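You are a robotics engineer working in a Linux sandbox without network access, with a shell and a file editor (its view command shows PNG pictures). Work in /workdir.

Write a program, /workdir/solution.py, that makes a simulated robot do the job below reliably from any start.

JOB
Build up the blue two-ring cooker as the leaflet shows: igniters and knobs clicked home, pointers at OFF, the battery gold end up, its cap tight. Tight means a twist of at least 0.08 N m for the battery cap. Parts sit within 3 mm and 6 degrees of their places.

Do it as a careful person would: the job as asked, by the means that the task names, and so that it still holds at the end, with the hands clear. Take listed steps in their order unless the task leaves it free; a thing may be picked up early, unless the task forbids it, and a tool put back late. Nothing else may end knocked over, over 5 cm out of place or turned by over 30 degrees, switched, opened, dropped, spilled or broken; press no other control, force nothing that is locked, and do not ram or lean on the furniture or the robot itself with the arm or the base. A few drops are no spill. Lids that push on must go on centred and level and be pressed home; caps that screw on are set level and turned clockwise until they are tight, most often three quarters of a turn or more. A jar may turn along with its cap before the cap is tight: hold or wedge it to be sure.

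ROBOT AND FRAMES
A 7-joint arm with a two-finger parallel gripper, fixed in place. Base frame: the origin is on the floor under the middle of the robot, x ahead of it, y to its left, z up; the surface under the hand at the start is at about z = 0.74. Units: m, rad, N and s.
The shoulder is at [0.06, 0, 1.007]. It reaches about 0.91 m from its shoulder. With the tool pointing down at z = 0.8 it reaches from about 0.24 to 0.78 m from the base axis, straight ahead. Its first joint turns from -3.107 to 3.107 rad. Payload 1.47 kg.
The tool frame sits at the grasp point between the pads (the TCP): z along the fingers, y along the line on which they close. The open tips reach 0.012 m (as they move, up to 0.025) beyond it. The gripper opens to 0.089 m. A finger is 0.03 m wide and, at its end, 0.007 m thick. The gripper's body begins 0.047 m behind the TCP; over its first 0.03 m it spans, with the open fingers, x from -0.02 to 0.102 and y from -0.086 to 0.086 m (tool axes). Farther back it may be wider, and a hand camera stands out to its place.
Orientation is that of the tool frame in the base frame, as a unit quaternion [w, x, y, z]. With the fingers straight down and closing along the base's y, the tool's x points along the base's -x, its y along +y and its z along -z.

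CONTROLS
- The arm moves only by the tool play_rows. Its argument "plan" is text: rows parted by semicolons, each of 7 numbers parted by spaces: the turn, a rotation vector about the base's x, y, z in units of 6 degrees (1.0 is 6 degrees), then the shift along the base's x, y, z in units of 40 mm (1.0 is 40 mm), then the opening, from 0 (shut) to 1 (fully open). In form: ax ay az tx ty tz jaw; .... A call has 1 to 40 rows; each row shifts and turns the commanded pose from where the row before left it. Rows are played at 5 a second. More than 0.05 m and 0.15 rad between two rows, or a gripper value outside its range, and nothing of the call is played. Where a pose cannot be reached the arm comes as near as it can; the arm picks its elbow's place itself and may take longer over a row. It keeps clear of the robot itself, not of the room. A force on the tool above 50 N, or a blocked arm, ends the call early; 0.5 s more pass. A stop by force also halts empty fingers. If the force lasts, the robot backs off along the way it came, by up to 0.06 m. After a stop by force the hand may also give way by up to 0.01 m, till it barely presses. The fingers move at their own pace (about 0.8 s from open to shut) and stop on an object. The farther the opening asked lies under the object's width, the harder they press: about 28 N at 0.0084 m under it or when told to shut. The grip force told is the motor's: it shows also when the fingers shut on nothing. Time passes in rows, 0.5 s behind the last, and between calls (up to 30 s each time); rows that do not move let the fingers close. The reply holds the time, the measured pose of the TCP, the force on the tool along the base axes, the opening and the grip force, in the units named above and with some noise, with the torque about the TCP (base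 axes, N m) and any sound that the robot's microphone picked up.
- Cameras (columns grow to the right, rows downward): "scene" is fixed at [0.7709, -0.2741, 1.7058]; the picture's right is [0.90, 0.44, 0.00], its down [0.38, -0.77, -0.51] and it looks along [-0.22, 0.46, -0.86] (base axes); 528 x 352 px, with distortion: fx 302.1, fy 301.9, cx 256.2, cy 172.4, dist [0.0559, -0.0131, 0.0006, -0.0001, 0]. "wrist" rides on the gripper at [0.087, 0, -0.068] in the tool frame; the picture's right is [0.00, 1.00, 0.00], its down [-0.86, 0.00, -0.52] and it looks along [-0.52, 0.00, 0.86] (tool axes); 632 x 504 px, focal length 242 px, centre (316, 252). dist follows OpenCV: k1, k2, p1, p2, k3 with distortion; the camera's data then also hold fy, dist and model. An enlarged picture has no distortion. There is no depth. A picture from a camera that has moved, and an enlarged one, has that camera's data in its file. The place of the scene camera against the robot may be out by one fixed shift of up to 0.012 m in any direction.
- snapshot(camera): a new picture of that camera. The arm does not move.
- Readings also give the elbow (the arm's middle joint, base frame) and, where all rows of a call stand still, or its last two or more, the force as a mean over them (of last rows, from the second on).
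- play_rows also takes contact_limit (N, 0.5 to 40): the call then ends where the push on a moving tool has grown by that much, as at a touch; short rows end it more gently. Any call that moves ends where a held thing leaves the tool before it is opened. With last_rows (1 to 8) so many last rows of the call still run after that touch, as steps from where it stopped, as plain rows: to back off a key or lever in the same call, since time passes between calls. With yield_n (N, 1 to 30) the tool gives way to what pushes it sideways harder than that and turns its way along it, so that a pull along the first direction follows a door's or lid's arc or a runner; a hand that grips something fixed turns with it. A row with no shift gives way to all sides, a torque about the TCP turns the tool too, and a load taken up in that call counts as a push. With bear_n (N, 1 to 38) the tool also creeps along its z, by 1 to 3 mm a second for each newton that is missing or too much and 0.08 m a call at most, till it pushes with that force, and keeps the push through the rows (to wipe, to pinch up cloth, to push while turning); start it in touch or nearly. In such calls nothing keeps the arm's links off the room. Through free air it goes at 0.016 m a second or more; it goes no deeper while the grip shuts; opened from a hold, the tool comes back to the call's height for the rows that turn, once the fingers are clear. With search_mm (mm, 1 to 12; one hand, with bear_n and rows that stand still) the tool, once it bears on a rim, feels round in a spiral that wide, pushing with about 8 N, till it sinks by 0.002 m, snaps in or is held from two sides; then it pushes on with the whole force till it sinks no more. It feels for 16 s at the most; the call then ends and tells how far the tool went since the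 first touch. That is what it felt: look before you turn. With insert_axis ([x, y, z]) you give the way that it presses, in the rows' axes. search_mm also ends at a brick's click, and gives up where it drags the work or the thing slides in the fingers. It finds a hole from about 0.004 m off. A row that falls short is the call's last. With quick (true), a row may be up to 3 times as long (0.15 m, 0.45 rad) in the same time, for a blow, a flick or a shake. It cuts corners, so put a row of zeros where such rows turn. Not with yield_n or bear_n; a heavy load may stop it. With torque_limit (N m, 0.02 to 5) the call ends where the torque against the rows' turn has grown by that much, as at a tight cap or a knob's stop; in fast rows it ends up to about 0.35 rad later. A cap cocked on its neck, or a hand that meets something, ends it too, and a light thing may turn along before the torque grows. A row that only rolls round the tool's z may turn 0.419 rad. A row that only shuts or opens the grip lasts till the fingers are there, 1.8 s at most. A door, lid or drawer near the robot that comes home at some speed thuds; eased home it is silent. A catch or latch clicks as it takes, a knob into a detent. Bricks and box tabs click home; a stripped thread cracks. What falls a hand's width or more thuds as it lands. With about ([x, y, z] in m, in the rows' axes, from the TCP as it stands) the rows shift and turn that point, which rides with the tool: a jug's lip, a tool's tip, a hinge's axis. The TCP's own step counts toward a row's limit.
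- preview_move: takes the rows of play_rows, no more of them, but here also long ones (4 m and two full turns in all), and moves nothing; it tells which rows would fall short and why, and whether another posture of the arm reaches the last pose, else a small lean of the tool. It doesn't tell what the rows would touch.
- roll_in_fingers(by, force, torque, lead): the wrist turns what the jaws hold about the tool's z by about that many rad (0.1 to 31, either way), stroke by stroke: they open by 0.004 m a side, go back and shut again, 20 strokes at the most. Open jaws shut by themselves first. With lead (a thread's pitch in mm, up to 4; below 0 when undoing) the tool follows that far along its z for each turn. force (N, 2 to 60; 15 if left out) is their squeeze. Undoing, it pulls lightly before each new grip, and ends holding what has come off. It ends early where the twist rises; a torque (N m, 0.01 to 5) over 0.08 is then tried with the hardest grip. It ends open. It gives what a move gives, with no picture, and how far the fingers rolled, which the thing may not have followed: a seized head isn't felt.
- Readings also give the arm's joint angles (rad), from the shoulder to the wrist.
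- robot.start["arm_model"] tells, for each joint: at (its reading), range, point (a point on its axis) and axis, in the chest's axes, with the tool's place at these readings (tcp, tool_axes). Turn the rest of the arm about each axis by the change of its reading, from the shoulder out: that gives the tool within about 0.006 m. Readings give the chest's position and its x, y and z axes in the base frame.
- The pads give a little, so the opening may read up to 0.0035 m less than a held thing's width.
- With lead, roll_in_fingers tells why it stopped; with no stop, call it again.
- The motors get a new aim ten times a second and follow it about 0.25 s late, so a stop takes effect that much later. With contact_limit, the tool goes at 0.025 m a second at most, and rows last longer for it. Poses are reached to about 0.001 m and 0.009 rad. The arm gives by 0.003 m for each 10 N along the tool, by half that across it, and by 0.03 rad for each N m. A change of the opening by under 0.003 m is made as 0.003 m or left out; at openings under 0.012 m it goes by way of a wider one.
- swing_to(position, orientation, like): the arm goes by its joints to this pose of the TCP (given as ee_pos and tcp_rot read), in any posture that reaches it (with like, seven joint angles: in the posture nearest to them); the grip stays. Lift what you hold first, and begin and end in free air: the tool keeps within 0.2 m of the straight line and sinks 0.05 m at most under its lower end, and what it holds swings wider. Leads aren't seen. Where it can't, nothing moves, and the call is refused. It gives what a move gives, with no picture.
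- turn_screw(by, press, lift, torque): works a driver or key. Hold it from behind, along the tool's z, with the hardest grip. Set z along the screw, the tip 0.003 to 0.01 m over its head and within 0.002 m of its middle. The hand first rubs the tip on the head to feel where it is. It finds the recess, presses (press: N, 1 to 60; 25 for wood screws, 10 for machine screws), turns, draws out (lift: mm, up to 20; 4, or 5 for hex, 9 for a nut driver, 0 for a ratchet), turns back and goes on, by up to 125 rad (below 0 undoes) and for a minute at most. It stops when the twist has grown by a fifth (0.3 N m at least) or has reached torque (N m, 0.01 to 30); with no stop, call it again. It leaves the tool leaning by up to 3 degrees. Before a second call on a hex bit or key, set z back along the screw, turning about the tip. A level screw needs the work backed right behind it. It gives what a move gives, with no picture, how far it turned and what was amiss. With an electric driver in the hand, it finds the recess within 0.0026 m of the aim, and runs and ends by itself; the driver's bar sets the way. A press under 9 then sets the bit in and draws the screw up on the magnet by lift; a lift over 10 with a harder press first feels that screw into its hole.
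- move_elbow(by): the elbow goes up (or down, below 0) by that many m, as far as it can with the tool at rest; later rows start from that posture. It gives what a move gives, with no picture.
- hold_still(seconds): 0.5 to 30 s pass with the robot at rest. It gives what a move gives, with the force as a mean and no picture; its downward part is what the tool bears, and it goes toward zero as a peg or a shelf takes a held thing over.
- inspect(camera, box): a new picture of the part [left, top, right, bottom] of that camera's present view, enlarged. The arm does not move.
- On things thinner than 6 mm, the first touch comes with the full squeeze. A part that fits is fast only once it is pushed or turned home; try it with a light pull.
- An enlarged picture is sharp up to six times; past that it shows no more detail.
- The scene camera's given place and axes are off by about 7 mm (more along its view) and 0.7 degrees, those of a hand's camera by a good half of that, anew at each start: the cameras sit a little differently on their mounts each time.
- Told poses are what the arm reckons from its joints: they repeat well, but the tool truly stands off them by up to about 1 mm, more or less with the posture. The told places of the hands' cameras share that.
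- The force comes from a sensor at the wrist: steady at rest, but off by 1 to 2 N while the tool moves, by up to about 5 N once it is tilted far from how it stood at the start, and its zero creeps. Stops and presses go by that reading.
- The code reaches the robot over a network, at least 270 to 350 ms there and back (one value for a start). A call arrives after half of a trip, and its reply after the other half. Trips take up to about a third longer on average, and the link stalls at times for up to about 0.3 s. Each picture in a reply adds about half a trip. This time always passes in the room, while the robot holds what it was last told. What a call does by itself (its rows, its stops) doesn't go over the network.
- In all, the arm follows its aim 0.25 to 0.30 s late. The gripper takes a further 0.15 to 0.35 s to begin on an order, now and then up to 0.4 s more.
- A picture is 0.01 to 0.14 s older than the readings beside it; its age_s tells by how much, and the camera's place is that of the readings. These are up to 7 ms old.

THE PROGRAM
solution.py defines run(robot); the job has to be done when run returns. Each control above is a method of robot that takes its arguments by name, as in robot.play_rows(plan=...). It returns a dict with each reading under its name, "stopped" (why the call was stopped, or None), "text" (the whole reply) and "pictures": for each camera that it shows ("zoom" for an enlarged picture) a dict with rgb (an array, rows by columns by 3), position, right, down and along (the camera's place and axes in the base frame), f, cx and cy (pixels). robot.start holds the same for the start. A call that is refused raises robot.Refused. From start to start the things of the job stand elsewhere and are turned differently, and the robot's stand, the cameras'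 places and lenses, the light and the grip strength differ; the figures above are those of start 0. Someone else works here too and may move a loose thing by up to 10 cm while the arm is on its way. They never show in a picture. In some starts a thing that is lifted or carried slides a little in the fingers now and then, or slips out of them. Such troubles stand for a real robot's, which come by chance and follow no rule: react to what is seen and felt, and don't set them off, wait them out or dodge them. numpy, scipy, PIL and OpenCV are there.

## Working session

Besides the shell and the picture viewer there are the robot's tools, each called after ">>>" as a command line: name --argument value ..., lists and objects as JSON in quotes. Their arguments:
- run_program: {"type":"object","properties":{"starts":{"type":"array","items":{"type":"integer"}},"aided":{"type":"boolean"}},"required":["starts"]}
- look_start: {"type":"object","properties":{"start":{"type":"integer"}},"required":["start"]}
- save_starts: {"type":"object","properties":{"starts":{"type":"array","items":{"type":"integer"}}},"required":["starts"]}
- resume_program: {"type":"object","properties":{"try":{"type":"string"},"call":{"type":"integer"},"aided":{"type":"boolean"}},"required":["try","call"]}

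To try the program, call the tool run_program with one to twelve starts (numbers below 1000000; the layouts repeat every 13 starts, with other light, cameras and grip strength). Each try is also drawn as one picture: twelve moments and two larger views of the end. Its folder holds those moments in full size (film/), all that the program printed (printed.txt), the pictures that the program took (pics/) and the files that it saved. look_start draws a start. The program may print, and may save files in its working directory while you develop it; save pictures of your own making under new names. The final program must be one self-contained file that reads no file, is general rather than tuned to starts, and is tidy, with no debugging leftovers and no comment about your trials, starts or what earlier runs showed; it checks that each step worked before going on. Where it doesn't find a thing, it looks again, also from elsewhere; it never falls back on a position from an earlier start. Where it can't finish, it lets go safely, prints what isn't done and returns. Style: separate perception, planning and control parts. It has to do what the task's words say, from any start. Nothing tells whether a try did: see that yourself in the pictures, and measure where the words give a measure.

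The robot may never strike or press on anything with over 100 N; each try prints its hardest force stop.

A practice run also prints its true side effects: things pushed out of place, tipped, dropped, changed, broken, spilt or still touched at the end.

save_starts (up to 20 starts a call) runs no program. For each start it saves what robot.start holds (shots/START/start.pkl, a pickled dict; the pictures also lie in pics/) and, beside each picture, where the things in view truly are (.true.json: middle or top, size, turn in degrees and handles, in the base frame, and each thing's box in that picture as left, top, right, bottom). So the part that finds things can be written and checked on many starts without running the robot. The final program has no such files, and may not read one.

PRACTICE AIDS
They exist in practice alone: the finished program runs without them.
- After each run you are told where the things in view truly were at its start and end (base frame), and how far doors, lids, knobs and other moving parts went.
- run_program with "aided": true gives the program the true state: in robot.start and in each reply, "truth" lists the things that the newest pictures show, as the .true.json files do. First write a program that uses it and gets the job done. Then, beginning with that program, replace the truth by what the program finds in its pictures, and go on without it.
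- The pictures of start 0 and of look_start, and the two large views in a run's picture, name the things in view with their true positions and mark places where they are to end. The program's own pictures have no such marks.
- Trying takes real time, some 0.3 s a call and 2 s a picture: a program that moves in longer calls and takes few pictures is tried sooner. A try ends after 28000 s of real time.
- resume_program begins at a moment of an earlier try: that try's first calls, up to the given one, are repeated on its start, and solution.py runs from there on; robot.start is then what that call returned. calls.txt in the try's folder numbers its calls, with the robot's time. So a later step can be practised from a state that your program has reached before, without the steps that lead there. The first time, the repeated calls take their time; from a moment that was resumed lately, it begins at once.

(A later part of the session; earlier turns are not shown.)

```bash
cd /workdir; cat src/32_grasps* src/40_control*
```

```text
# ======================================================================================
# Planning: how to take a part and where to put it
# ======================================================================================

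@dataclass
class Move:
    """A part is taken with the tool at `grasp` in the part's frame, and brought to `place`."""

    grasp: np.ndarray
    width: float
    place: Place
    cost: float


class Planner:
    """Finds holds on a part that suit both where it lies and where it goes, by way of a rest if there are none."""

    HOVER = 55 * MM
    STEEPEST, STEEPEST_CLOSING = 68 * DEG, 46 * DEG
    LEAST_ROOM = 0.5 * MM
    REST_COST = 2.5

    def __init__(self, space, kind):
        self.space, self.terrain, self.kind = space, space.terrain, kind
        self.ends = np.cumsum([0] + [len(grips.costs) for grips in kind.grips])
        self.own_costs = np.concatenate([grips.costs for grips in kind.grips])
        self.own_costs -= self.own_costs.min()

    def _arm_costs(self, tools, slant):
        """What it costs the arm to hold the tool in each pose, and to hover before it."""
        tilts, closing_tilts = angle_between(tools[:, :3, 2], -Z), abs(angle_between(tools[:, :3, 1], Z) - np.pi / 2)
        costs = np.full(len(tools), np.inf)
        usable = (tilts < min(slant, self.STEEPEST) + 0.01) & (closing_tilts < self.STEEPEST_CLOSING)
        if usable.any():
            hovers = tools[usable] @ pose(-Z * self.HOVER)
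            strain = self.space.postures(np.concatenate([tools[usable], hovers]), 30 * MM)[1].reshape(2, -1).max(0)
            costs[usable] = strain + 0.6 * tilts[usable] ** 2 + 0.8 * closing_tilts[usable]
        return costs

    def _room_costs(self, tool, shifts, width, slack):
        """What it costs that the hand comes close to other things, for each shift of the tool's pose."""
        fingers = apply(tool, Hand.closing_points(width))
        body = apply(tool, Hand.body_points(Hand.opening_for(width)))
        body = body[self.terrain.clearance(body, 40) < 45 * MM]
        costs = np.zeros(len(shifts))
        for points, spread, least, weight in ((fingers, 1, self.LEAST_ROOM, 0.3), (body, 7, 4 * MM, 0.5)):
            left = np.isfinite(costs)
            if len(points) and left.any():
                near, wide = (self.terrain.shifted_room(points, shifts[left], s) - least for s in (spread, 2 * spread + 1))
                tight = ramp(near, 3 * least, 0) + 2 * ramp(wide, 0, -3 * MM) + 2 * ramp(near, 0, -slack - 1e-6)
                costs[left] += np.where(near > -slack, weight * tight, np.inf)
        return costs

    def grip_costs(self, place, wanted, refused=()):
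        """For each wanted grip: its least cost on a part in that place, and the tool's pose that has it."""
        costs, tools = np.full(self.ends[-1], np.inf), np.zeros((self.ends[-1], 4, 4))
        options = []
        for grips, first, last in zip(self.kind.grips, self.ends, self.ends[1:]):
            chosen = np.flatnonzero(wanted[first:last] & ((abs(grips.places[:, 0]) < MM) | (not place.on_axis)))
            if len(chosen):
                centre = grips.places[chosen].mean(0)
                options += [(grips, first + chosen, (grips.places[chosen] - centre) @ frame[:3, :3].T,
                             frame @ pose(centre, grips.rotation)) for frame in place.frame @ grips.handle.frames]
        if not options:
            return costs, tools
        centred = np.array([tool for *_, tool in options])
        arm_costs = self._arm_costs(centred, place.slant)
        for tool in refused:
            arm_costs[np.linalg.norm(centred[:, :3, :3] - tool[:3, :3], axis=(1, 2)) < 0.3] = np.inf
        for index in np.argsort(arm_costs)[:np.isfinite(arm_costs).sum()]:
            grips, numbers, shifts, tool = options[index]
            open_ones = costs[numbers] > arm_costs[index]
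            numbers, shifts = numbers[open_ones], shifts[open_ones]
            total = arm_costs[index] + self._room_costs(tool, shifts, grips.handle.width, place.slack)
            better = total < costs[numbers]
            costs[numbers[better]], tools[numbers[better]] = total[better], tool
            tools[numbers[better], :3, 3] += shifts[better]
        return costs, tools

    def rests(self, near, lying):
        """Places on bare ground, handy for the arm, where the part can be set down to be taken anew."""
        points, radii = self.terrain.bare_spots()
        reach = np.linalg.norm((points - self.space.kinematics.shoulder)[:, :2], axis=1)
        merit = np.minimum(radii, 45 * MM) - 0.1 * abs(reach - 0.48) - 0.015 * np.linalg.norm(points - near, axis=1)
        merit[radii < 8 * MM + (self.kind.shape.size / 2 if lying else self.kind.shape.radius)] = -np.inf
        places = []
        for _ in range(4):
            if np.isfinite(merit.max()):
                point = points[merit.argmax()]
                merit[np.linalg.norm(points - point, axis=1) < 0.1] = -np.inf
                frames = [self.kind.resting(rotation, point) for rotation in (leaning(90, 12) if lying else upright())]
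                places += [Place(self.kind.squared(frame, self.terrain.cooker)) for frame in frames]
        return places

    def _best_onward(self, place, onward):
        """The least cost of going on from a place, given each grip's cost from there on."""
        total = self.own_costs + onward
        return (total + self.grip_costs(place, np.isfinite(total))[0]).min()

    def first_move(self, frame, seat, refused=()):
        """The first move of the cheapest way from the part's pose to its seat, or None."""
        every = np.ones(self.ends[-1], bool)
        taking, tools = self.grip_costs(Place(frame), every, refused)
        taking += self.own_costs
        onward, goals = self.grip_costs(seat, every)[0], np.full(self.ends[-1], seat)
        for lying in [False] * self.kind.stands + [True] * self.kind.lies:
            if (taking + onward).min() < self.REST_COST + 1.5:
                break
            rests = self.rests(frame[:3, 3], lying)
            values = np.array([self.REST_COST + self._best_onward(rest, onward) for rest in rests])
            wanted = np.isfinite(taking) | (self.kind.lies and not lying)
            for index in np.argsort(values)[:min(6, np.isfinite(values).sum())]:
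                total = values[index] + self.grip_costs(rests[index], wanted)[0]
                goals[total < onward] = rests[index]
                onward = np.minimum(onward, total)
        best = np.argmin(taking + onward)
        if np.isinf(taking[best] + onward[best]):
            return None
        width = self.kind.grips[np.searchsorted(self.ends, best, "right") - 1].handle.width
        return Move(inverse(frame) @ tools[best], width, goals[best], taking[best] + onward[best])

    def put_downs(self, grasp, width, place):
        """The poses that a part in that grasp can take at the place, best first."""
        frames = place.frame @ self.kind.alike
        tools = frames @ grasp
        costs = self._arm_costs(tools, place.slant + 15 * DEG)
        for index in np.flatnonzero(np.isfinite(costs)):
            costs[index] += self._room_costs(tools[index], np.zeros((1, 3)), width, place.slack + 1.5 * MM)[0]
        return frames[np.argsort(costs)[:np.isfinite(costs).sum()]]


# ======================================================================================
# Control: the arm
# ======================================================================================

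class Arm:
    """Moves the tool along poses, works the gripper and takes pictures."""

    ROW_SHIFT, ROW_TURN, ROWS_PER_CALL = 0.04, 6 * DEG, 40
    GIVE = np.array([0.2, 0.2, 0.3]) * MM  # by which the arm gives for each newton

    def __init__(self, robot):
        self.robot = robot
        self.jaw = 1.0
        self.clicks = 0
        self._read(robot.start)
        self.idle_force = self.force
        self.lens = View(robot.start["pictures"]["wrist"])
        self.told_mounts = [inverse(self.tool) @ self.lens.told]
        self.correction = np.eye(4)

    @property
    def told_mount(self):
        """The camera's place on the tool as the readings tell it, averaged over all pictures."""
        mounts = np.array(self.told_mounts)
        return pose(np.median(mounts[:, :3, 3], axis=0), Rotation.from_matrix(mounts[:, :3, :3]).mean().as_matrix())

    @property
    def mount(self):
        return self.told_mount @ self.correction

    @property
    def push(self):
        return self.force - self.idle_force

    def _read(self, reply):
        """Takes over the readings of a reply; gives why the call was stopped, or None."""
        self.reply = reply  #DEV
        self.tool = pose(reply["ee_pos"], Rotation.from_quat(np.roll(reply["tcp_rot"], -1)).as_matrix())
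        self.joints = np.array(reply["joint angles"])
        self.force = np.array(reply["ft_force"])
        self.gap = reply["finger_gap"]
        self.clicks += any(sound in str(reply.get("heard")) for sound in ("snap", "click"))
        if "left the tool" in str(reply.get("stopped")):
            raise Slipped("it slipped out of the fingers")
        return reply.get("stopped")

    def _rows(self, path, stride):
        rows, last = [], self.tool
        for frame in path:
            shift, twist = frame[:3, 3] - last[:3, 3], turn_vector(frame[:3, :3] @ last[:3, :3].T)
            count = int(max(np.linalg.norm(shift) / stride, np.linalg.norm(twist) / 0.13)) + 1
            if np.linalg.norm(shift) + np.linalg.norm(twist) > 1e-5:
                rows += [np.r_[twist / self.ROW_TURN, shift / self.ROW_SHIFT] / count] * count
            last = frame
        return rows

    def _plan(self, rows):
        return "; ".join(" ".join(f"{value:.5f}" for value in (*row, self.jaw)) for row in rows)

    def follow(self, path, stride=0.04, rest=0, **options):
        """Plays the poses, then `rest` rows that stand still; gives why it was stopped, or None."""
        rows = self._rows(path, stride) + [np.zeros(6)] * rest
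        for first in range(0, len(rows), self.ROWS_PER_CALL):
            stop = self._read(self.robot.play_rows(plan=self._plan(rows[first:first + self.ROWS_PER_CALL]), **options))
            if stop:
                return stop
        return None

    def rise(self, height, stride=8 * MM):
        self.follow([shifted(self.tool, Z * height)], stride)

    def step(self, shift, rows=1):
        """Shifts the pose that the arm is told to hold, whatever it gives under a load, and lets it come to rest."""
        plan = self._plan([np.r_[0, 0, 0, shift / self.ROW_SHIFT / rows]] * rows + [np.zeros(6)] * 2)
        return self._read(self.robot.play_rows(plan=plan))

    def creep(self, goal, limit=3.0):
        """Goes straight to the pose, the last stretch slowly; tells whether it ended at a touch."""
        way = goal[:3, 3] - self.tool[:3, 3]
        if np.linalg.norm(way) > 12 * MM:
            if self.follow([shifted(goal, -8 * MM * unit(way))], 5 * MM, rest=1, contact_limit=limit + 1):
                return True
        return self.follow([goal], 1.3 * MM, rest=1, contact_limit=limit) is not None

    def settle(self, goal):
        """Brings the tool as close to a pose in free air as it gets."""
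        for _ in range(3):
            if self.miss(goal) > 0.55 * MM:
                self.follow([goal], 5 * MM, rest=2)

    def open_to(self, gap):
        self.jaw = min(1.0, gap / Hand.OPEN)
        self.follow([], rest=2)

    def tare(self):
        """Takes the present reading as that of a tool which touches nothing."""
        self.follow([], rest=2)
        self.idle_force = self.force

    def push_down(self, force, way):
        """Presses straight down with up to that force, till it has sunk by `way` or hears a click, and eases off."""
        start, clicks, told = self.tool[:3, 3], self.clicks, np.zeros(3)
        for _ in range(30):
            left = way - (start[2] - self.tool[2, 3])
            if self.push[2] > force - 1.5 or left < 0.3 * MM or self.clicks > clicks:
                break
            down = np.clip(min((force - self.push[2]) * self.GIVE[2], left), 0.7 * MM, 2.5 * MM)
            shift = np.r_[np.clip((self.GIVE * self.push)[:2], -1.5 * MM, 1.5 * MM), -down]
            told += shift
            if self.step(shift):
                return
        log('   pushed', self.push, round((start[2] - self.tool[2, 3]) * 1000, 1))  #DEV
        if np.linalg.norm(self.push) > 2.0:
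            self.step(self.tool[:3, 3] - start - told, 3)

    def feel_in(self, force, width):
        """Bears down and feels round in a spiral till the held part sinks, and eases off."""
        stop = self.follow([], rest=2, bear_n=force, search_mm=width / MM, insert_axis=[0, 0, -1])
        log('   felt', stop, self.push, self.reply['text'].split('\n')[-2:])  #DEV
        for _ in range(3):
            if np.linalg.norm(self.push) > 2.0:
                self.step(self.GIVE * self.push)

    def roll(self, angle, torque, pitch):
        """Turns the held part along its thread; gives how far the fingers rolled and whether the torque was reached."""
        reply = self.robot.roll_in_fingers(by=angle, torque=torque, lead=np.sign(angle) * pitch / MM)
        stop = self._read(reply)
        log('   rolled', reply.get("fingers rolled"), stop, self.gap)  #DEV
        return abs(reply.get("fingers rolled", 0.0)), "torque asked" in str(stop)

    def can_follow(self, path):
        """Asks the robot whether it would reach every pose."""
        step = len(path) // self.ROWS_PER_CALL + 1
        frames = [self.tool, *path[::-1][::step][::-1]]
        rows = [np.r_[turn_vector(b[:3, :3] @ a[:3, :3].T) / self.ROW_TURN, (b[:3, 3] - a[:3, 3]) / self.ROW_SHIFT]
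                for a, b in zip(frames, frames[1:])]
        try:
            return "every row is in reach" in self.robot.preview_move(plan=self._plan(rows))["text"]
        except self.robot.Refused:
            return False

    def swing(self, goal, joints):
        """Goes to the pose by the joints; False where the robot finds no way."""
        quaternion = np.roll(Rotation.from_matrix(goal[:3, :3]).as_quat(), 1)
        try:
            self._read(self.robot.swing_to(position=goal[:3, 3].tolist(), orientation=quaternion.tolist(),
                                           like=joints.tolist()))
        except self.robot.Refused:
            return False
        return True

    def miss(self, goal):
        """How far the tool is from a pose, with a degree counted as a millimetre."""
        twist = turn_vector(goal[:3, :3] @ self.tool[:3, :3].T)
        return max(np.linalg.norm(goal[:3, 3] - self.tool[:3, 3]), np.linalg.norm(twist) / DEG * MM)

    def snapshot(self):
        return View(self.robot.snapshot(camera="wrist")["pictures"]["wrist"], self.correction)

    def close_up(self, point, width):
        """An enlarged picture from the hand's camera that is about that wide at the point."""
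        self.lens.camera = self.tool @ self.mount
        half = np.clip(width / 2 / self.lens.pixel_size(point) / self.lens.size[0], 1 / 12, 1 / 2) * self.lens.size
        middle = np.clip(self.lens.project(point), half, self.lens.size - half)
        box = [int(round(value)) for value in (*(middle - half), *(middle + half))]
        picture = self.robot.inspect(camera="wrist", box=box)["pictures"]["zoom"]
        view = View(picture, self.correction, self.told_mount, self.gap)
        self.told_mounts.append(inverse(self.tool) @ view.told)
        return view
```

```bash
cd /workdir; cat src/50_work*
```

```text
# ======================================================================================
# Control: carrying the camera about, and keeping track of what it has seen
# ======================================================================================

@dataclass(eq=False)
class Part:
    """A part and its last known pose; `sure` once close pictures have borne that out."""

    kind: Kind
    frame: np.ndarray
    missing: bool = False
    sure: bool = False

    @property
    def middle(self):
        return self.kind.middle(self.frame)


class Workplace:
    """What is known of the table, and the moves that carry the hand and its camera over it."""

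    SAFE_HEIGHT = 1.0
    CALIBRATION_VIEWS = (((0, -10), -90, 50, 0.21, 90), ((0, -10), 180, 55, 0.25, 180), ((0, -10), 0, 55, 0.25, 0),
                         ((-109, -10), -90, 75, 0.15, -90), ((60, -10), 90, 75, 0.15, 90))
    SURVEY_SPOTS = ((-420, 190), (-270, 170), (-420, -30), (-260, -40), (-90, -70), (90, -70), (260, -40), (420, -30),
                    (270, 170), (420, 190))

    def __init__(self, robot):
        self.arm = Arm(robot)
        self.kinematics = Kinematics(robot.start)
        self.start_views = [View(robot.start["pictures"][camera]) for camera in ("wrist", "scene")]
        self.cooker = None
        self.parts = []
        self.held = None
        self.load = np.zeros((0, 3))

    def terrain(self, without=None):
        present = [part for part in self.parts if not part.missing and part not in (without, self.held)]
        return Terrain(self.cooker, [(part.kind.shape, part.frame) for part in present])

    def space(self, without=None):
        return Space(self.kinematics, self.terrain(without))

    def cooker_direction(self, azimuth, rise=0):
        return self.cooker[:3, :3] @ direction_at(azimuth * DEG, rise * DEG)

    def travel(self, goal, joints, space):
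        """Takes the tool to the pose over all that is in the way; False where the robot can't get there."""
        arm = self.arm
        riders = np.vstack([Hand.outer_points(round(arm.gap, 3)), self.load])
        path = space.way(arm.tool, arm.joints, goal, joints, riders)
        if arm.can_follow(path):
            arm.follow(path, rest=1)
        if arm.miss(goal) > 8 * MM or abs(arm.joints - joints).max() > 1.0:
            return self.swing_over(goal, joints)
        return True

    def go_to(self, goal):
        space = self.space()
        return self.travel(goal, space.postures(goal[None])[0][0], space)

    def swing_over(self, goal, joints):
        """Goes up, swings by the joints into a posture like the given one, and comes down."""
        arm = self.arm
        for height in (self.SAFE_HEIGHT, self.SAFE_HEIGHT - 0.07):
            above = shifted(goal, Z * max(0, height - goal[2, 3]))
            (above_joints,), (reached,) = self.kinematics.solve(above[None], joints)
            if reached:
                arm.rise(max(0, height - arm.tool[2, 3]), arm.ROW_SHIFT)
                if arm.swing(above, above_joints) and arm.can_follow([goal]):
                    arm.follow([goal], rest=1)
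                    return arm.miss(goal) < 8 * MM
        return False

    def stand_clear(self):
        self.arm.rise(max(0, self.SAFE_HEIGHT - self.arm.tool[2, 3]), self.arm.ROW_SHIFT / 2)
        self.arm.open_to(Hand.OPEN)

    def look(self, point, width, distance, wish, heading=np.zeros(3), at=None):
        """An enlarged picture of the point, or of the part `at` it, from the best place that the arm gets to."""
        space, sight = self.space(), self.terrain(at)

        def costs(directions):
            return wish(directions) + 3.0 * sight.hides(point + distance * directions, point + 2 * MM * Z, 2)

        for goal, joints in space.lookouts(point, distance, self.arm.mount, self.arm.joints, costs, heading)[:4]:
            self.arm.jaw = 1.0
            if self.travel(goal, joints, space):
                return self.arm.close_up(point, width)
        return None

    def wide_views(self, aims):
        """Pictures of the surroundings of points, each taken as nearly as may be from a given direction."""
        views = [self.look(point, 0.38, 0.28, lambda directions: 2 * angle_between(directions, wanted))
                 for point, wanted in aims]
        return [view for view in views if view is not None]

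    def survey_views(self, spots, rise=78, swerve=0):
        return self.wide_views([(apply(self.cooker, [x * MM, y * MM, BOARD_LEVEL]),
                                 self.cooker_direction(np.degrees(np.arctan2(y - 90, x / 2)) + swerve, rise))
                                for x, y in spots])

    def close_ups(self, part, earlier=()):
        """Two pictures of a part from different sides, and from other sides than the earlier ones."""
        size, views = part.kind.shape.size, []

        def wish(directions):
            apart = [(weight, angle_between(directions, view.eye - part.middle))
                     for weight, taken in ((2, views), (1, earlier)) for view in taken]
            return (abs(angle_between(directions, Z) - 30 * DEG)
                    + sum(weight * np.maximum(0, 55 * DEG - angle) for weight, angle in apart))

        for _ in range(2):
            view = self.look(part.middle, 1.3 * size + 35 * MM, 0.15 + 0.4 * size, wish, at=part)
            if view is not None:
                views.append(view)
        return views

    def find_cooker(self):
        """Looks down on the blue patches of the first pictures, then all over the table, for the panel's dots."""
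        spots = [spot for spot in map(blue_spot, self.start_views) if spot is not None]
        spots += [0.5 * level_direction(azimuth) + Z * (TABLE_HEIGHT - TABLE_LEVEL)
                  for azimuth in (0, 0.7, -0.7, 1.4, -1.4)]
        for spot in spots:
            for _ in range(2):
                outward = unit((spot - self.kinematics.shoulder) * [1, 1, 0])
                rotation = turn(Z * np.arctan2(-outward[1], -outward[0])) @ FINGERS_DOWN
                goal = pose(spot + 0.22 * Z - 0.07 * outward, rotation)
                if not self.swing_over(goal, self.kinematics.solve(goal[None])[0][0]):
                    break
                view = self.arm.close_up(spot, 0.4)
                self.cooker = cooker_from_dots(view)
                if self.cooker is not None:
                    return view
                spot = blue_spot(self.arm.snapshot())
                if spot is None:
                    break
        raise Stuck("the cooker was not found")

    def calibrate(self, first_view):
        """Finds the cooker's exact pose and the error of the camera's mount from the dots, seen from all sides."""
        sightings = sighted_dots(first_view, self.cooker, 8 * MM)
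        for attempt in range(4):
            for (x, y), azimuth, rise, distance, heading in self.CALIBRATION_VIEWS:
                wanted = self.cooker_direction(azimuth + 35 * attempt, rise)
                view = self.look(apply(self.cooker, [x * MM, y * MM, 0]), 1.35 * distance, distance,
                                 lambda directions: 2 * angle_between(directions, wanted),
                                 0.5 * self.cooker_direction(heading))
                if view is not None:
                    sightings += sighted_dots(view, self.cooker, 12 * MM)
            cooker, correction, misses = adjust_cooker(sightings, self.cooker, np.eye(4), 5 * MM)
            if np.sum(misses < MM) >= 25:
                self.cooker, self.arm.correction = cooker, correction
                log('calibrated', len(misses), np.median(misses) * 1000, correction[:3, 3] * 1000, cooker[:3, 3] * 1000)  #DEV
                return
        raise Stuck("the dots on the cooker's panel were not seen well enough")

    def survey(self):
        """Notes where each part seems to be, from left to right."""
        views = self.survey_views(self.SURVEY_SPOTS)
        for kind in KINDS:
            matches = find_parts(kind, kind.count, views, self.terrain(), SEARCH_OUTLINE)[:kind.count]
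            matches.sort(key=lambda match: match.frame[:3, 3] @ self.cooker[:3, 0])
            self.parts += [Part(kind, match.frame) for match in matches]
            self.parts += [Part(kind, self.cooker, missing=True) for _ in range(kind.count - len(matches))]

    def measure(self, part, seat=None, looks=1):
        """Takes a close look at a part, which may be in or near that seat, and corrects its pose; False if it is gone."""
        kind, terrain, earlier = part.kind, self.terrain(part), []
        near_seat = seat is not None and np.linalg.norm(kind.middle(seat) - part.middle) < 25 * MM
        part.missing = part.sure = False
        for _ in range(looks):
            views = self.close_ups(part, earlier)
            if not views:
                break
            match = locate(kind, views, part.middle, 10 * MM, terrain, [part.frame, seat] if near_seat else [part.frame])
            log('measure', kind.name, 'e %.2f c %.2f' % (match.edges, match.colours), 'moved', (kind.middle(match.frame) - part.middle) * 1000, truth_error(kind, match.frame))  #DEV
            keep('measure', kind=KINDS.index(kind), frame=part.frame, found=match.frame, seat=seat)  #DEV
            if match.convincing:
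                part.frame, part.sure = kind.squared(match.frame, self.cooker), True
                return True
            earlier += views
        part.missing = True
        return False

    def find(self, part, seat):
        """Measures a part; if it has gone, looks for it nearby and then all over the table."""
        if not part.missing and self.measure(part, seat, looks=2):
            return
        place, ruled_out = apply(inverse(self.cooker), part.middle)[:2], []
        point = self.terrain().on_ground(place[None])[0]
        views = self.wide_views([(point, self.cooker_direction(azimuth, 72)) for azimuth in (-90, 30, 150)])
        if self.search(part, seat, views, np.clip([place - 0.15, place + 0.15], *SEARCH_OUTLINE), ruled_out):
            return
        for rise, swerve in ((78, 0), (62, 50), (62, -50)):
            views = self.survey_views([*self.SURVEY_SPOTS, (0, 140)], rise, swerve)
            if self.search(part, seat, views, SEARCH_OUTLINE, ruled_out):
                return
            for other in self.parts:
                if not other.sure and not other.missing:
                    self.measure(other)
        raise Stuck(f"the {part.kind.name} was not found")

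    def search(self, part, seat, views, area, ruled_out):
        """Takes a close look at the likeliest places of a missing part in the pictures; whether it is at one of them."""
        matches = find_parts(part.kind, 1, views, self.terrain(), area, True, ruled_out)
        log('search', part.kind.name, ['%.2f/%.2f' % (m.edges, m.colours) for m in matches[:5]], truth_error(part.kind, matches[0].frame) if matches else '')  #DEV
        keep('search', kind=KINDS.index(part.kind), area=area, count=len(views))  #DEV
        for match in matches[:4]:
            if match.score > 0.18:
                part.frame = match.frame
                if self.measure(part, seat):
                    return True
                ruled_out.append(part.middle)
        return False
```

```bash
cd /workdir; cat src/55_hand* src/60_job*; cat dev/sum.py dev/spy.py dev/t9.py dev/build.py
```

```text
# ======================================================================================
# Control: taking, placing and fastening parts
# ======================================================================================

class OutOfReach(Trouble):
    """The robot would not go to a pose that was planned for it."""


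class Handler:
    """What the hand does with a part. Each move is checked by a picture or by touch, and raises Trouble if it fails."""

    HOVER = 28 * MM
    CAP_TORQUE, CAP_PITCH, LEAST_CAP_TURN = 0.14, 2 * MM, 4.5

    def __init__(self, site):
        self.site, self.arm = site, site.arm
        self.grasp, self.width, self.origin = None, 0.0, None

    def held_frame(self):
        return self.arm.tool @ inverse(self.grasp)

    def check_hold(self):
        if self.arm.gap < 0.5 * self.width - 1.5 * MM:
            raise Slipped("the fingers are empty")

    def take(self, part, move, unscrew=False):
        site, arm, kind = self.site, self.arm, part.kind
        goal = part.frame @ move.grasp
        self.width, arm.jaw = move.width, Hand.opening_for(move.width) / Hand.OPEN
        if not site.go_to(goal @ pose(-Z * Planner.HOVER)) or not arm.can_follow([goal]):
            raise OutOfReach("the arm does not get there")
        view = arm.close_up(part.middle, 1.3 * kind.shape.size + 25 * MM)
        match = best_match(kind, [part.frame], [Cutout(view, part.middle, 6 * MM, kind.shape)], site.terrain(part),
                           np.r_[1.5 * MM, 1.5 * MM, 0.2 * MM, [0.01] * 3])
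        log('hover', 'e %.2f' % match.edges, 'shift', (kind.middle(match.frame) - part.middle) * 1000, truth_error(kind, match.frame))  #DEV
        if match.edges < 0.3:
            raise Trouble("it is no longer where it was")
        goal = match.frame @ move.grasp
        arm.tare()
        arm.creep(goal)
        off = apply(inverse(goal), arm.tool[:3, 3])
        log('at grasp', off * 1000, arm.push)  #DEV
        if np.linalg.norm(off) > 3 * MM:
            arm.follow([goal @ pose(-Z * Planner.HOVER)], 8 * MM)
            raise OutOfReach("the fingers met something on their way")
        arm.open_to(0)
        log('gripped gap %.1f of %.1f' % (arm.gap * 1000, move.width * 1000), arm.push)  #DEV
        if not -5.5 * MM < arm.gap - move.width < 2.5 * MM:
            raise Trouble("the fingers did not close on it as they should")
        if unscrew:
            arm.roll(-16, 3 * self.CAP_TORQUE, self.CAP_PITCH)
            arm.open_to(0)
        self.grasp, self.origin = move.grasp @ pose(off * [1, 0, 1]), Place(match.frame, 3 * MM)
        site.held, site.load = part, apply(inverse(self.grasp), kind.shape.sparse[::3])
        arm.rise(25 * MM, 6 * MM)
        self.check_hold()

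    def hover_over(self, place, height):
        """Carries the held part to above the place; gives the pose that it is to take there."""
        site, arm = self.site, self.arm
        for frame in Planner(site.space(), site.held.kind).put_downs(self.grasp, self.width, place)[:4]:
            goal = frame @ self.grasp
            arrived = site.go_to(shifted(goal, Z * height))
            self.check_hold()
            if arrived and arm.can_follow([goal]):
                return frame
        raise OutOfReach("its place can't be reached with that hold")

    def look_at_hold(self, view):
        """Corrects the grasp by a picture of the part in the fingers; False if the picture does not bear that out."""
        kind, frame = self.site.held.kind, view.tool @ inverse(self.grasp)
        match = locate_held(kind, frame, view, self.site.terrain())
        log('hold', 'e %.2f' % match.edges, 'shift', (kind.middle(match.frame) - kind.middle(frame)) @ view.tool[:3, :3] * 1000, 'turn', turn_vector(match.frame[:3, :3] @ frame[:3, :3].T) @ view.tool[:3, :3] / DEG, truth_error(kind, match.frame))  #DEV
        keep('hold', kind=KINDS.index(kind), frame=frame, found=match.frame, grasp=self.grasp, width=self.width)  #DEV
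        if match.edges > 0.33:
            self.grasp = inverse(match.frame) @ view.tool
        return match.edges > 0.33

    def look_at_fixture(self, step, view):
        """How far the picture shows the fixture beside its expected place."""
        shape, at = step.fixture
        frame = self.site.cooker @ pose(at)
        sight = Behind(self.site.terrain(), step.kind.shape, view.tool @ inverse(self.grasp))
        cutout = Cutout(view, apply(frame, shape.middle), 6 * MM, shape)
        found, _ = refine(shape, frame, [cutout], sight, np.r_[0.7 * MM, 0.7 * MM, 0.05 * MM, [1e-4] * 3], 1.2 * MM)
        log('fixture', (found[:3, 3] - frame[:3, 3]) @ self.site.cooker[:3, :3] * 1000)  #DEV
        return found[:3, 3] - frame[:3, 3]

    def lowest_lift(self, goal):
        """How far the tool has to stay above the pose for the hand to touch nothing."""
        return max(0.0, 0.7 * MM - self.site.terrain().room(goal[None], Hand.closing_points(self.width), 0)[0])

    def set_down(self, place):
        arm, kind = self.arm, self.site.held.kind
        frame = self.hover_over(place, self.HOVER)
        self.look_at_hold(arm.close_up(kind.middle(self.held_frame()), 1.3 * kind.shape.size + 25 * MM))
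        goal = frame @ self.grasp
        arm.follow([shifted(goal, Z * (arm.tool[2, 3] - goal[2, 3]))], 5 * MM)
        arm.tare()
        arm.creep(shifted(goal, Z * (self.lowest_lift(goal) or -1.5 * MM)), 2.0)
        log('set down', (self.held_frame()[:3, 3] - frame[:3, 3]) * 1000, arm.push)  #DEV
        self.let_go()

    def insert(self, step, seat):
        """Brings the held part into its seat, as far as it goes without being fastened."""
        arm = self.arm
        frame = self.hover_over(seat, step.depth + self.HOVER)
        for _ in range(3):
            middle = (step.kind.middle(self.held_frame()) + frame[:3, 3] + Z * step.depth) / 2
            view = arm.close_up(middle, 1.3 * step.kind.shape.size + 55 * MM)
            if not self.look_at_hold(view):
                raise Trouble("it does not sit in the fingers as it should")
            goal = shifted(frame, self.look_at_fixture(step, view)) @ self.grasp
            if self.lower_into(step, goal):
                return
            arm.rise(goal[2, 3] + step.depth + self.HOVER - arm.tool[2, 3], 5 * MM)
            self.check_hold()
        raise Trouble("it does not go in")

    def lower_into(self, step, goal):
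        """Lowers the tool to the pose, feeling for the way where the part catches; whether the part has entered."""
        arm = self.arm
        entry = shifted(goal, Z * (step.depth + 4 * MM))
        arm.follow([shifted(goal, Z * (arm.tool[2, 3] - goal[2, 3]))], 5 * MM)
        arm.follow([entry], 5 * MM, rest=2, contact_limit=4)
        arm.settle(entry)
        arm.tare()
        lift = self.lowest_lift(goal)
        end = goal[2, 3] + max(lift, step.proud)
        arm.creep(shifted(goal, Z * (lift or -1.5 * MM)), 4.0)
        log('lowered', (arm.tool[:3, 3] - goal[:3, 3]) * 1000, 'lift %.1f' % (lift * 1000), arm.push)  #DEV
        if arm.tool[2, 3] > end + 1.2 * MM and step.kind is not SUPPORT:
            arm.feel_in(10, 2 * MM)
            log('felt in', (arm.tool[:3, 3] - goal[:3, 3]) * 1000, arm.push)  #DEV
        self.check_hold()
        deep_enough = arm.tool[2, 3] < max(end + 2 * MM, goal[2, 3] + step.depth - 3 * MM)
        return deep_enough and np.linalg.norm((arm.tool - goal)[:2, 3]) < 4.5 * MM

    def screw_tight(self):
        """Turns the cap on its neck till it is tight; False if it never gets so, or binds too early."""
        self.note_release()
        turned = 0.0
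        for _ in range(3):
            angle, tight = self.arm.roll(8, self.CAP_TORQUE, self.CAP_PITCH)
            turned += angle
            if tight:
                return turned > self.LEAST_CAP_TURN
        return False

    def press(self, part, seat):
        """Pushes a part home with the shut fingertips; whether it clicked."""
        site, arm, clicks = self.site, self.arm, self.arm.clicks
        top = np.r_[seat.frame[:2, 3], part.frame[2, 3] + part.kind.shape.height]
        tools = np.array([pose(top + Z * Hand.reach(0), rotation @ FINGERS_DOWN) for rotation in upright(around(12))])
        space = site.space(part)
        joints, costs = space.postures(tools, 0)
        costs += 0.06 * abs(joints - arm.joints).sum(1) + 10 * (space.terrain.room(tools, Hand.outer_points(0), 2) < 8 * MM)
        tool = tools[np.argmin(costs)]
        arm.jaw = 0.0
        if not site.go_to(shifted(tool, Z * 25 * MM)):
            raise Trouble("the arm does not get over it")
        arm.settle(shifted(tool, Z * 10 * MM))
        arm.tare()
        touched = arm.creep(shifted(tool, -Z * 7 * MM), 2.0)
        log('press touch', touched, (arm.tool[:3, 3] - tool[:3, 3]) * 1000, arm.push)  #DEV
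        if touched:
            arm.push_down(40, arm.tool[2, 3] - seat.frame[2, 3] - part.kind.shape.height - Hand.reach(0) + 7 * MM)
        log('pressed', (arm.tool[:3, 3] - tool[:3, 3]) * 1000, arm.push, arm.clicks - clicks)  #DEV
        arm.rise(35 * MM)
        return arm.clicks > clicks

    def note_release(self):
        site = self.site
        if site.held is not None:
            site.held.frame, site.held.sure = self.held_frame(), False
        site.held, site.load = None, np.zeros((0, 3))

    def let_go(self):
        self.note_release()
        self.arm.open_to(max(self.arm.gap, Hand.opening_for(self.width)))
        self.arm.rise(45 * MM)

    def empty_hand(self, trouble):
        """Ends a move that has failed. A part that is still held goes back to where it was taken from."""
        part = self.site.held
        if part is not None and not isinstance(trouble, Slipped):
            try:
                return self.set_down(self.origin)
            except Slipped:
                pass
            except Trouble:
                self.arm.creep(shifted(self.arm.tool, -Z * 0.2))
        elif part is not None:
            part.missing = True
        self.let_go()


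# ======================================================================================
# The job
# ======================================================================================

class Assembly:
    """Works through the leaflet. A step counts as done once pictures show its part fastened in its seat."""

    ROUNDS = 16
    SEAT_OFFSET, SEAT_ANGLE = 2.6 * MM, 4.5 * DEG

    def __init__(self, site):
        self.site, self.hand = site, Handler(site)
        self.steps = leaflet_steps()
        self.parts = {}
        self.done, self.fastened = set(), set()
        self.rounds = dict.fromkeys(self.steps, 0)
        self.refused = {step: [] for step in self.steps}

    @property
    def pending(self):
        return [step for step in self.steps if step not in self.done]

    def build(self):
        self.work_off()
        self.doubt(self.site.cooker[:3, 3], np.inf)
        self.work_off()

    def work_off(self):
        while self.pending:
            step = self.pending[0]
            checkpoint(self, step)  #DEV
            self.rounds[step] += 1
            if self.rounds[step] > self.ROUNDS:
                raise Stuck(f"the {step.name} could not be fitted")
            try:
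                self.advance(step)
            except Trouble as trouble:
                print(f"{step.name}: {trouble}")
                if self.site.held is not None:
                    self.doubt(self.site.arm.tool[:3, 3], 0.15)
                self.hand.empty_hand(trouble)

    def doubt(self, point, distance):
        """Has the loose parts in sight near a point looked at once more."""
        hidden = {step.covers for step in self.done}
        self.done -= {step for step in self.done - hidden - self.fastened
                      if np.linalg.norm((self.parts[step].middle - point)[:2]) < distance}

    def part_for(self, step):
        if step not in self.parts:
            free = [part for part in self.site.parts if part.kind is step.kind and part not in self.parts.values()]
            self.parts[step] = min(free, key=lambda part: part.missing)
        return self.parts[step]

    def advance(self, step):
        """Looks at the step's part, and does what comes next: moves it, presses it home or ticks it off."""
        site, part = self.site, self.part_for(step)
        seat = replace(step.seat, frame=site.cooker @ step.seat.frame)
        site.find(part, seat.frame)
        beside, above, angle = step.misfit(inverse(site.cooker) @ part.frame)
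        if beside < 0.02: log('misfit %.1f %.1f %.1f' % (beside * 1000, above * 1000, angle / DEG), (inverse(site.cooker) @ part.frame - step.seat.frame)[:3, 3] * 1000)  #DEV
        entered = beside < self.SEAT_OFFSET and above < step.depth - 2 * MM and angle < 2 * self.SEAT_ANGLE
        seated = beside < self.SEAT_OFFSET and abs(above) < self.SEAT_OFFSET and angle < self.SEAT_ANGLE
        if seated and (step in self.fastened or not step.fastening):
            self.done.add(step)
        elif entered and step.fastening == "click":
            if self.hand.press(part, seat):
                self.fastened.add(step)
        else:
            self.fastened.discard(step)
            self.bring(step, part, seat, unscrew=step.fastening == "thread" and beside < 2 * self.SEAT_OFFSET)

    def bring(self, step, part, seat, unscrew):
        """Takes the part to its seat, or to a rest on the way there."""
        hand, refused = self.hand, self.refused[step]
        move = Planner(self.site.space(part), part.kind).first_move(part.frame, seat, refused)
        if move is None:
            refused.clear()
            raise Trouble("no way to take it was found")
        log('move', 'seat' if move.place is seat else 'rest', 'cost %.1f w %.0f tilt %.0f' % (move.cost, move.width * 1000, angle_between((part.frame @ move.grasp)[:3, 2], -Z) / DEG))  #DEV
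        tool, clicks = part.frame @ move.grasp, hand.arm.clicks
        try:
            hand.take(part, move, unscrew)
            if move.place is not seat:
                return hand.set_down(move.place)
            hand.insert(step, seat)
        except OutOfReach:
            refused.append(tool)
            raise
        if hand.screw_tight() if step.fastening == "thread" else step.fastening and hand.arm.clicks > clicks:
            self.fastened.add(step)
        hand.let_go()


def run(robot):
    site = Workplace(robot)
    assembly = Assembly(site)
    try:
        site.calibrate(site.find_cooker())
        site.survey()
        assembly.build()
        print("The cooker is built up.")
    except (Stuck, Trouble, robot.Refused) as reason:
        print(f"Stopped: {reason}. Not done: {', '.join(step.name for step in assembly.pending)}.")
        if site.held is not None:
            assembly.hand.empty_hand(reason)
    site.stand_clear()
"""sum.py RUN [-v]: one line per try plus everything unusual."""
import re,sys,glob,numpy as np
V='-v' in sys.argv
for f in sorted(glob.glob(f'/workdir/runs/{sys.argv[1]}*/log.txt')):
    L=open(f).read().split('\n'); print('##',f.split('/')[-2],'BUILT' if any('BUILT' in l for l in L) else 'FAILED',[l.split('clock')[-1] for l in L if '=====' in l][-1:])
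    step='';out=[]
    for l in L:
        t=re.sub(r'\s+',' ',l.replace('<est-true','<')).replace('[ ','[')
        if '=====' in t: step=t.split()[2]; continue
        def num(p,i=1): m=re.search(p,t); return float(m[i]) if m else None
        vec=re.search(r'\] (?:lowered|felt in|set down) \[(.*?)\]',t); vec=np.array(vec[1].split(),float) if vec else None
        odd=('PRINT' in t and 'BUILT' not in t) or 'search' in t or 'REFUSED' in t or 'Error' in t or ('STOP' in t and 'it sank' not in t and 'twist at' not in t and 'snapped' not in t) or ('SOUND' in t and 'snap' not in t)
        odd|='measure' in t and (num(r' e (\S+)')<.48 or num(r' c (\S+)')<.27)
        odd|=('] hold' in t or '] hover' in t) and num(r' e (\S+)')<.34
        odd|='misfit' in t and (num(r'misfit (\S+)')>1.8 or abs(num(r'misfit \S+ (\S+)'))>2.2 or num(r'misfit \S+ \S+ (\S+)')>3)
        odd|='felt in' in t and (np.hypot(*vec[:2])>3.2 or vec[2]>(5 if step=='11' else 2.5))
        odd|='set down' in t and abs(vec[2])>2.5
        odd|='pressed' in t and t.endswith(' 0')
        if odd or (V and 'swing' not in t and 'STOP' not in t): print('  s'+step,t[:150])
import pickle, time, traceback
np.set_printoptions(precision=1, suppress=True, linewidth=200)
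TRUE_NAMES = {'mixing tube': 'mixing tube', 'large crown': 'large burner crown', 'small crown': 'small burner crown', 'pan support': 'round pan support', 'battery': 'igniter battery', 'igniter': 'spark igniter', 'knob': 'control knob'}
LOG = open('log.txt', 'w'); CALLS = open('replies.txt', 'w'); SPY = None; LAST = 99; RESUME = None
def log(*a): print(f'[{SPY.n}]', *[round(x, 2) if isinstance(x, float) else x for x in a], file=LOG, flush=True)
def truth_error(kind, frame):
    near = [t for t in SPY.truth or [] if t['name'] == TRUE_NAMES.get(kind.name, kind.name)]
    if not near: return ''
    m = apply(frame, Z * 12.85 * MM) if kind is IGNITER else kind.middle(frame)
    t = min(near, key=lambda t: np.linalg.norm(t['centre'] - m))
    return f"<est-true {(m - t['centre']) * 1000} tilt {angle_between(frame[:3, 2], Z) / DEG:.0f}/{t.get('tilt')}>"
KEPT = []; SUBSETS = None
def keep(tag, **k): KEPT.append(dict(k, tag=tag, n=max(SPY.pics), parts=[(KINDS.index(p.kind), p.frame, p is SPY.site.held or p.missing) for p in SPY.site.parts]))
class Spy:
    def __init__(s, robot):
        s._r = robot; s.start = robot.start; s.Refused = robot.Refused; s.n = 0; s.truth = None; s.pics = {}
    def __getattr__(s, name):
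        f = getattr(s._r, name)
        def call(**k):
            s.n += 1
            try: r = f(**k)
            except s.Refused as e: log('REFUSED', name, e); raise
            if r.get('pictures'): s.truth = r.get('truth')
            for c, p in (r.get('pictures') or {}).items(): s.pics[s.n] = dict(pic=dict(p, rgb=None), truth=r.get('truth'), tool=s.site.arm.tool, gap=s.site.arm.gap)
            print(s.n, name, {a: b for a, b in k.items() if a != 'plan'}, k.get('plan', '').count(';') + 1, ' | '.join(r['text'].split('\n')), file=CALLS, flush=True)
            if r.get('stopped') and 'changed by as much' not in r['stopped']: log('STOP', name, r['stopped'])
            if name == 'swing_to': log('swing')
            if name == 'preview_move' and 'every row' not in r['text']: log('PREVIEW', r['text'][:160])
            if r.get('heard'): log('SOUND', str(r['heard'])[:120])
            return r
        return call
LASTSTEP = None
def checkpoint(job, step):
    global LASTSTEP
    site, ix = job.site, job.steps.index
    if step is not LASTSTEP: log('=====', ix(step), step.name, 'clock', site.arm.reply['clock'])
    LASTSTEP = step
    state = dict(n=SPY.n, cooker=site.cooker, correction=site.arm.correction, mount=site.arm.told_mount, start=SPY.start if not STATES else None, jaw=site.arm.jaw,
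                 parts=[(KINDS.index(p.kind), p.frame, p.missing, p.sure) for p in site.parts], done=[ix(s) for s in job.done], fastened=[ix(s) for s in job.fastened],
                 assigned={ix(s): site.parts.index(p) for s, p in job.parts.items()}, step=ix(step))
    STATES.append(state); pickle.dump(STATES, open('states.pkl', 'wb')); pickle.dump((SPY.pics, KEPT), open('pics.pkl', 'wb'))
    if ix(step) >= LAST: raise Stuck('dev stop')
STATES = []
def print(*a, _p=print, **k):
    _p(*a, **k)
    if 'file' not in k: log('PRINT', *a)
def run(robot):
    global SPY
    SPY = Spy(robot); t0 = time.process_time()
    try:
        if RESUME:
            sts = pickle.load(open(f'/workdir/runs/{RESUME[0]}/states.pkl', 'rb')); st = [s for s in sts if s['n'] == RESUME[1]][0]; SPY.start = sts[0]['start']; SPY.n = st['n']
            site = SPY.site = Workplace(SPY); site.cooker = st['cooker']; site.arm.correction = st['correction']; site.arm.told_mounts = [st['mount']] * 30; site.arm.jaw = st['jaw']
            site.parts = [Part(KINDS[k], *r) for k, *r in st['parts']]; site.arm.follow([], rest=1)
            job = Assembly(site); job.done = {job.steps[i] for i in st['done']}; job.fastened = {job.steps[i] for i in st['fastened']}
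            job.parts = {job.steps[i]: site.parts[j] for i, j in st['assigned'].items()}
        else:
            site = SPY.site = Workplace(SPY); job = Assembly(site); site.calibrate(site.find_cooker()); site.survey()
        job.build(); print('BUILT')
    except Exception:
        log(traceback.format_exc()); print(traceback.format_exc()[-150:])
    site.stand_clear()
    log('cpu', time.process_time() - t0); pickle.dump((SPY.pics, KEPT), open('pics.pkl', 'wb'))
import os
from t_close import *
def one(s):
    D=data(s); K=Kinematics(D['start']); C=D['cooker']; parts=[(k,k.squared(g,C)) for k,g,_ in gt(s)]; fitted=[]; out=[]
    for st in leaflet_steps()[:int(os.environ.get("N",99))]:
        c=[p for p in parts if p[0] is st.kind]
        if not c: continue
        p=c[0]; parts=[q for q in parts if q is not p]; seat=Place(C@st.seat.frame,st.seat.slack,st.seat.slant,st.seat.on_axis)
        t0=time.time(); P=Planner(Space(K,Terrain(C,[(k.shape,f) for k,f in parts+fitted])),st.kind); f=p[1]; txt=f"{s:2d} {st.name:18s} tilt {angle_between(f[:3,2],Z)/DEG:3.0f}"; n=0
        for _ in range(4):
            m=P.first_move(f,seat)
            if m is None: txt+=' NONE'; n=9; break
            t=f@m.grasp; pd=P.put_downs(m.grasp,m.width,m.place); n+=1
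            txt+=f" | c{m.cost:.1f} w{m.width*1000:.0f} pick{angle_between(t[:3,2],-Z)/DEG:.0f}"
            if not len(pd): txt+=' NOPUT'; n=9; break
            t=pd[0]@m.grasp; txt+=f" put{angle_between(t[:3,2],-Z)/DEG:.0f}"
            if m.place is seat: break
            f=st.kind.squared(pd[0],C); txt+=f" {'lie' if abs(f[2,2])<.5 else 'stand'}{(apply(inverse(C),f[:3,3])*1000).round().astype(int)[:2]}"
        fitted.append((st.kind,seat.frame)); out.append((n,m.cost if m else 0,txt+f" {time.time()-t0:.1f}s"))
    return out
if __name__=='__main__':
    t=time.time()
    for k in KINDS: print(k.name,sum(len(g.costs) for g in k.grips),round(time.time()-t,1),end='; ')
    print()
    S=[int(a) for a in sys.argv[1:]]
    R=sum(Pool(2).map(one,S or range(13)),[])
    for n,c,t in R:
        if S or n>1 or c>3.5: print(t)
import sys,glob
src=''.join(open(f).read() for f in sorted(glob.glob('/workdir/src/*.py')))
open('/workdir/dev/core.py','w').write(src+'\ndef log(*a): pass\ndef truth_error(*a): pass\ndef keep(*a,**k): pass\ndef checkpoint(*a): pass\n')
if len(sys.argv)==1: src=''.join(l for l in src.splitlines(True) if not l.rstrip().endswith('#DEV'))
for f in sys.argv[1:]: src+='\n\n'+(open(f).read() if '=' not in f else f)
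open('/workdir/solution.py','w').write(src.rstrip()+'\n')
compile(src,'solution.py','exec'); print('built',src.count('\n'),'lines')
```

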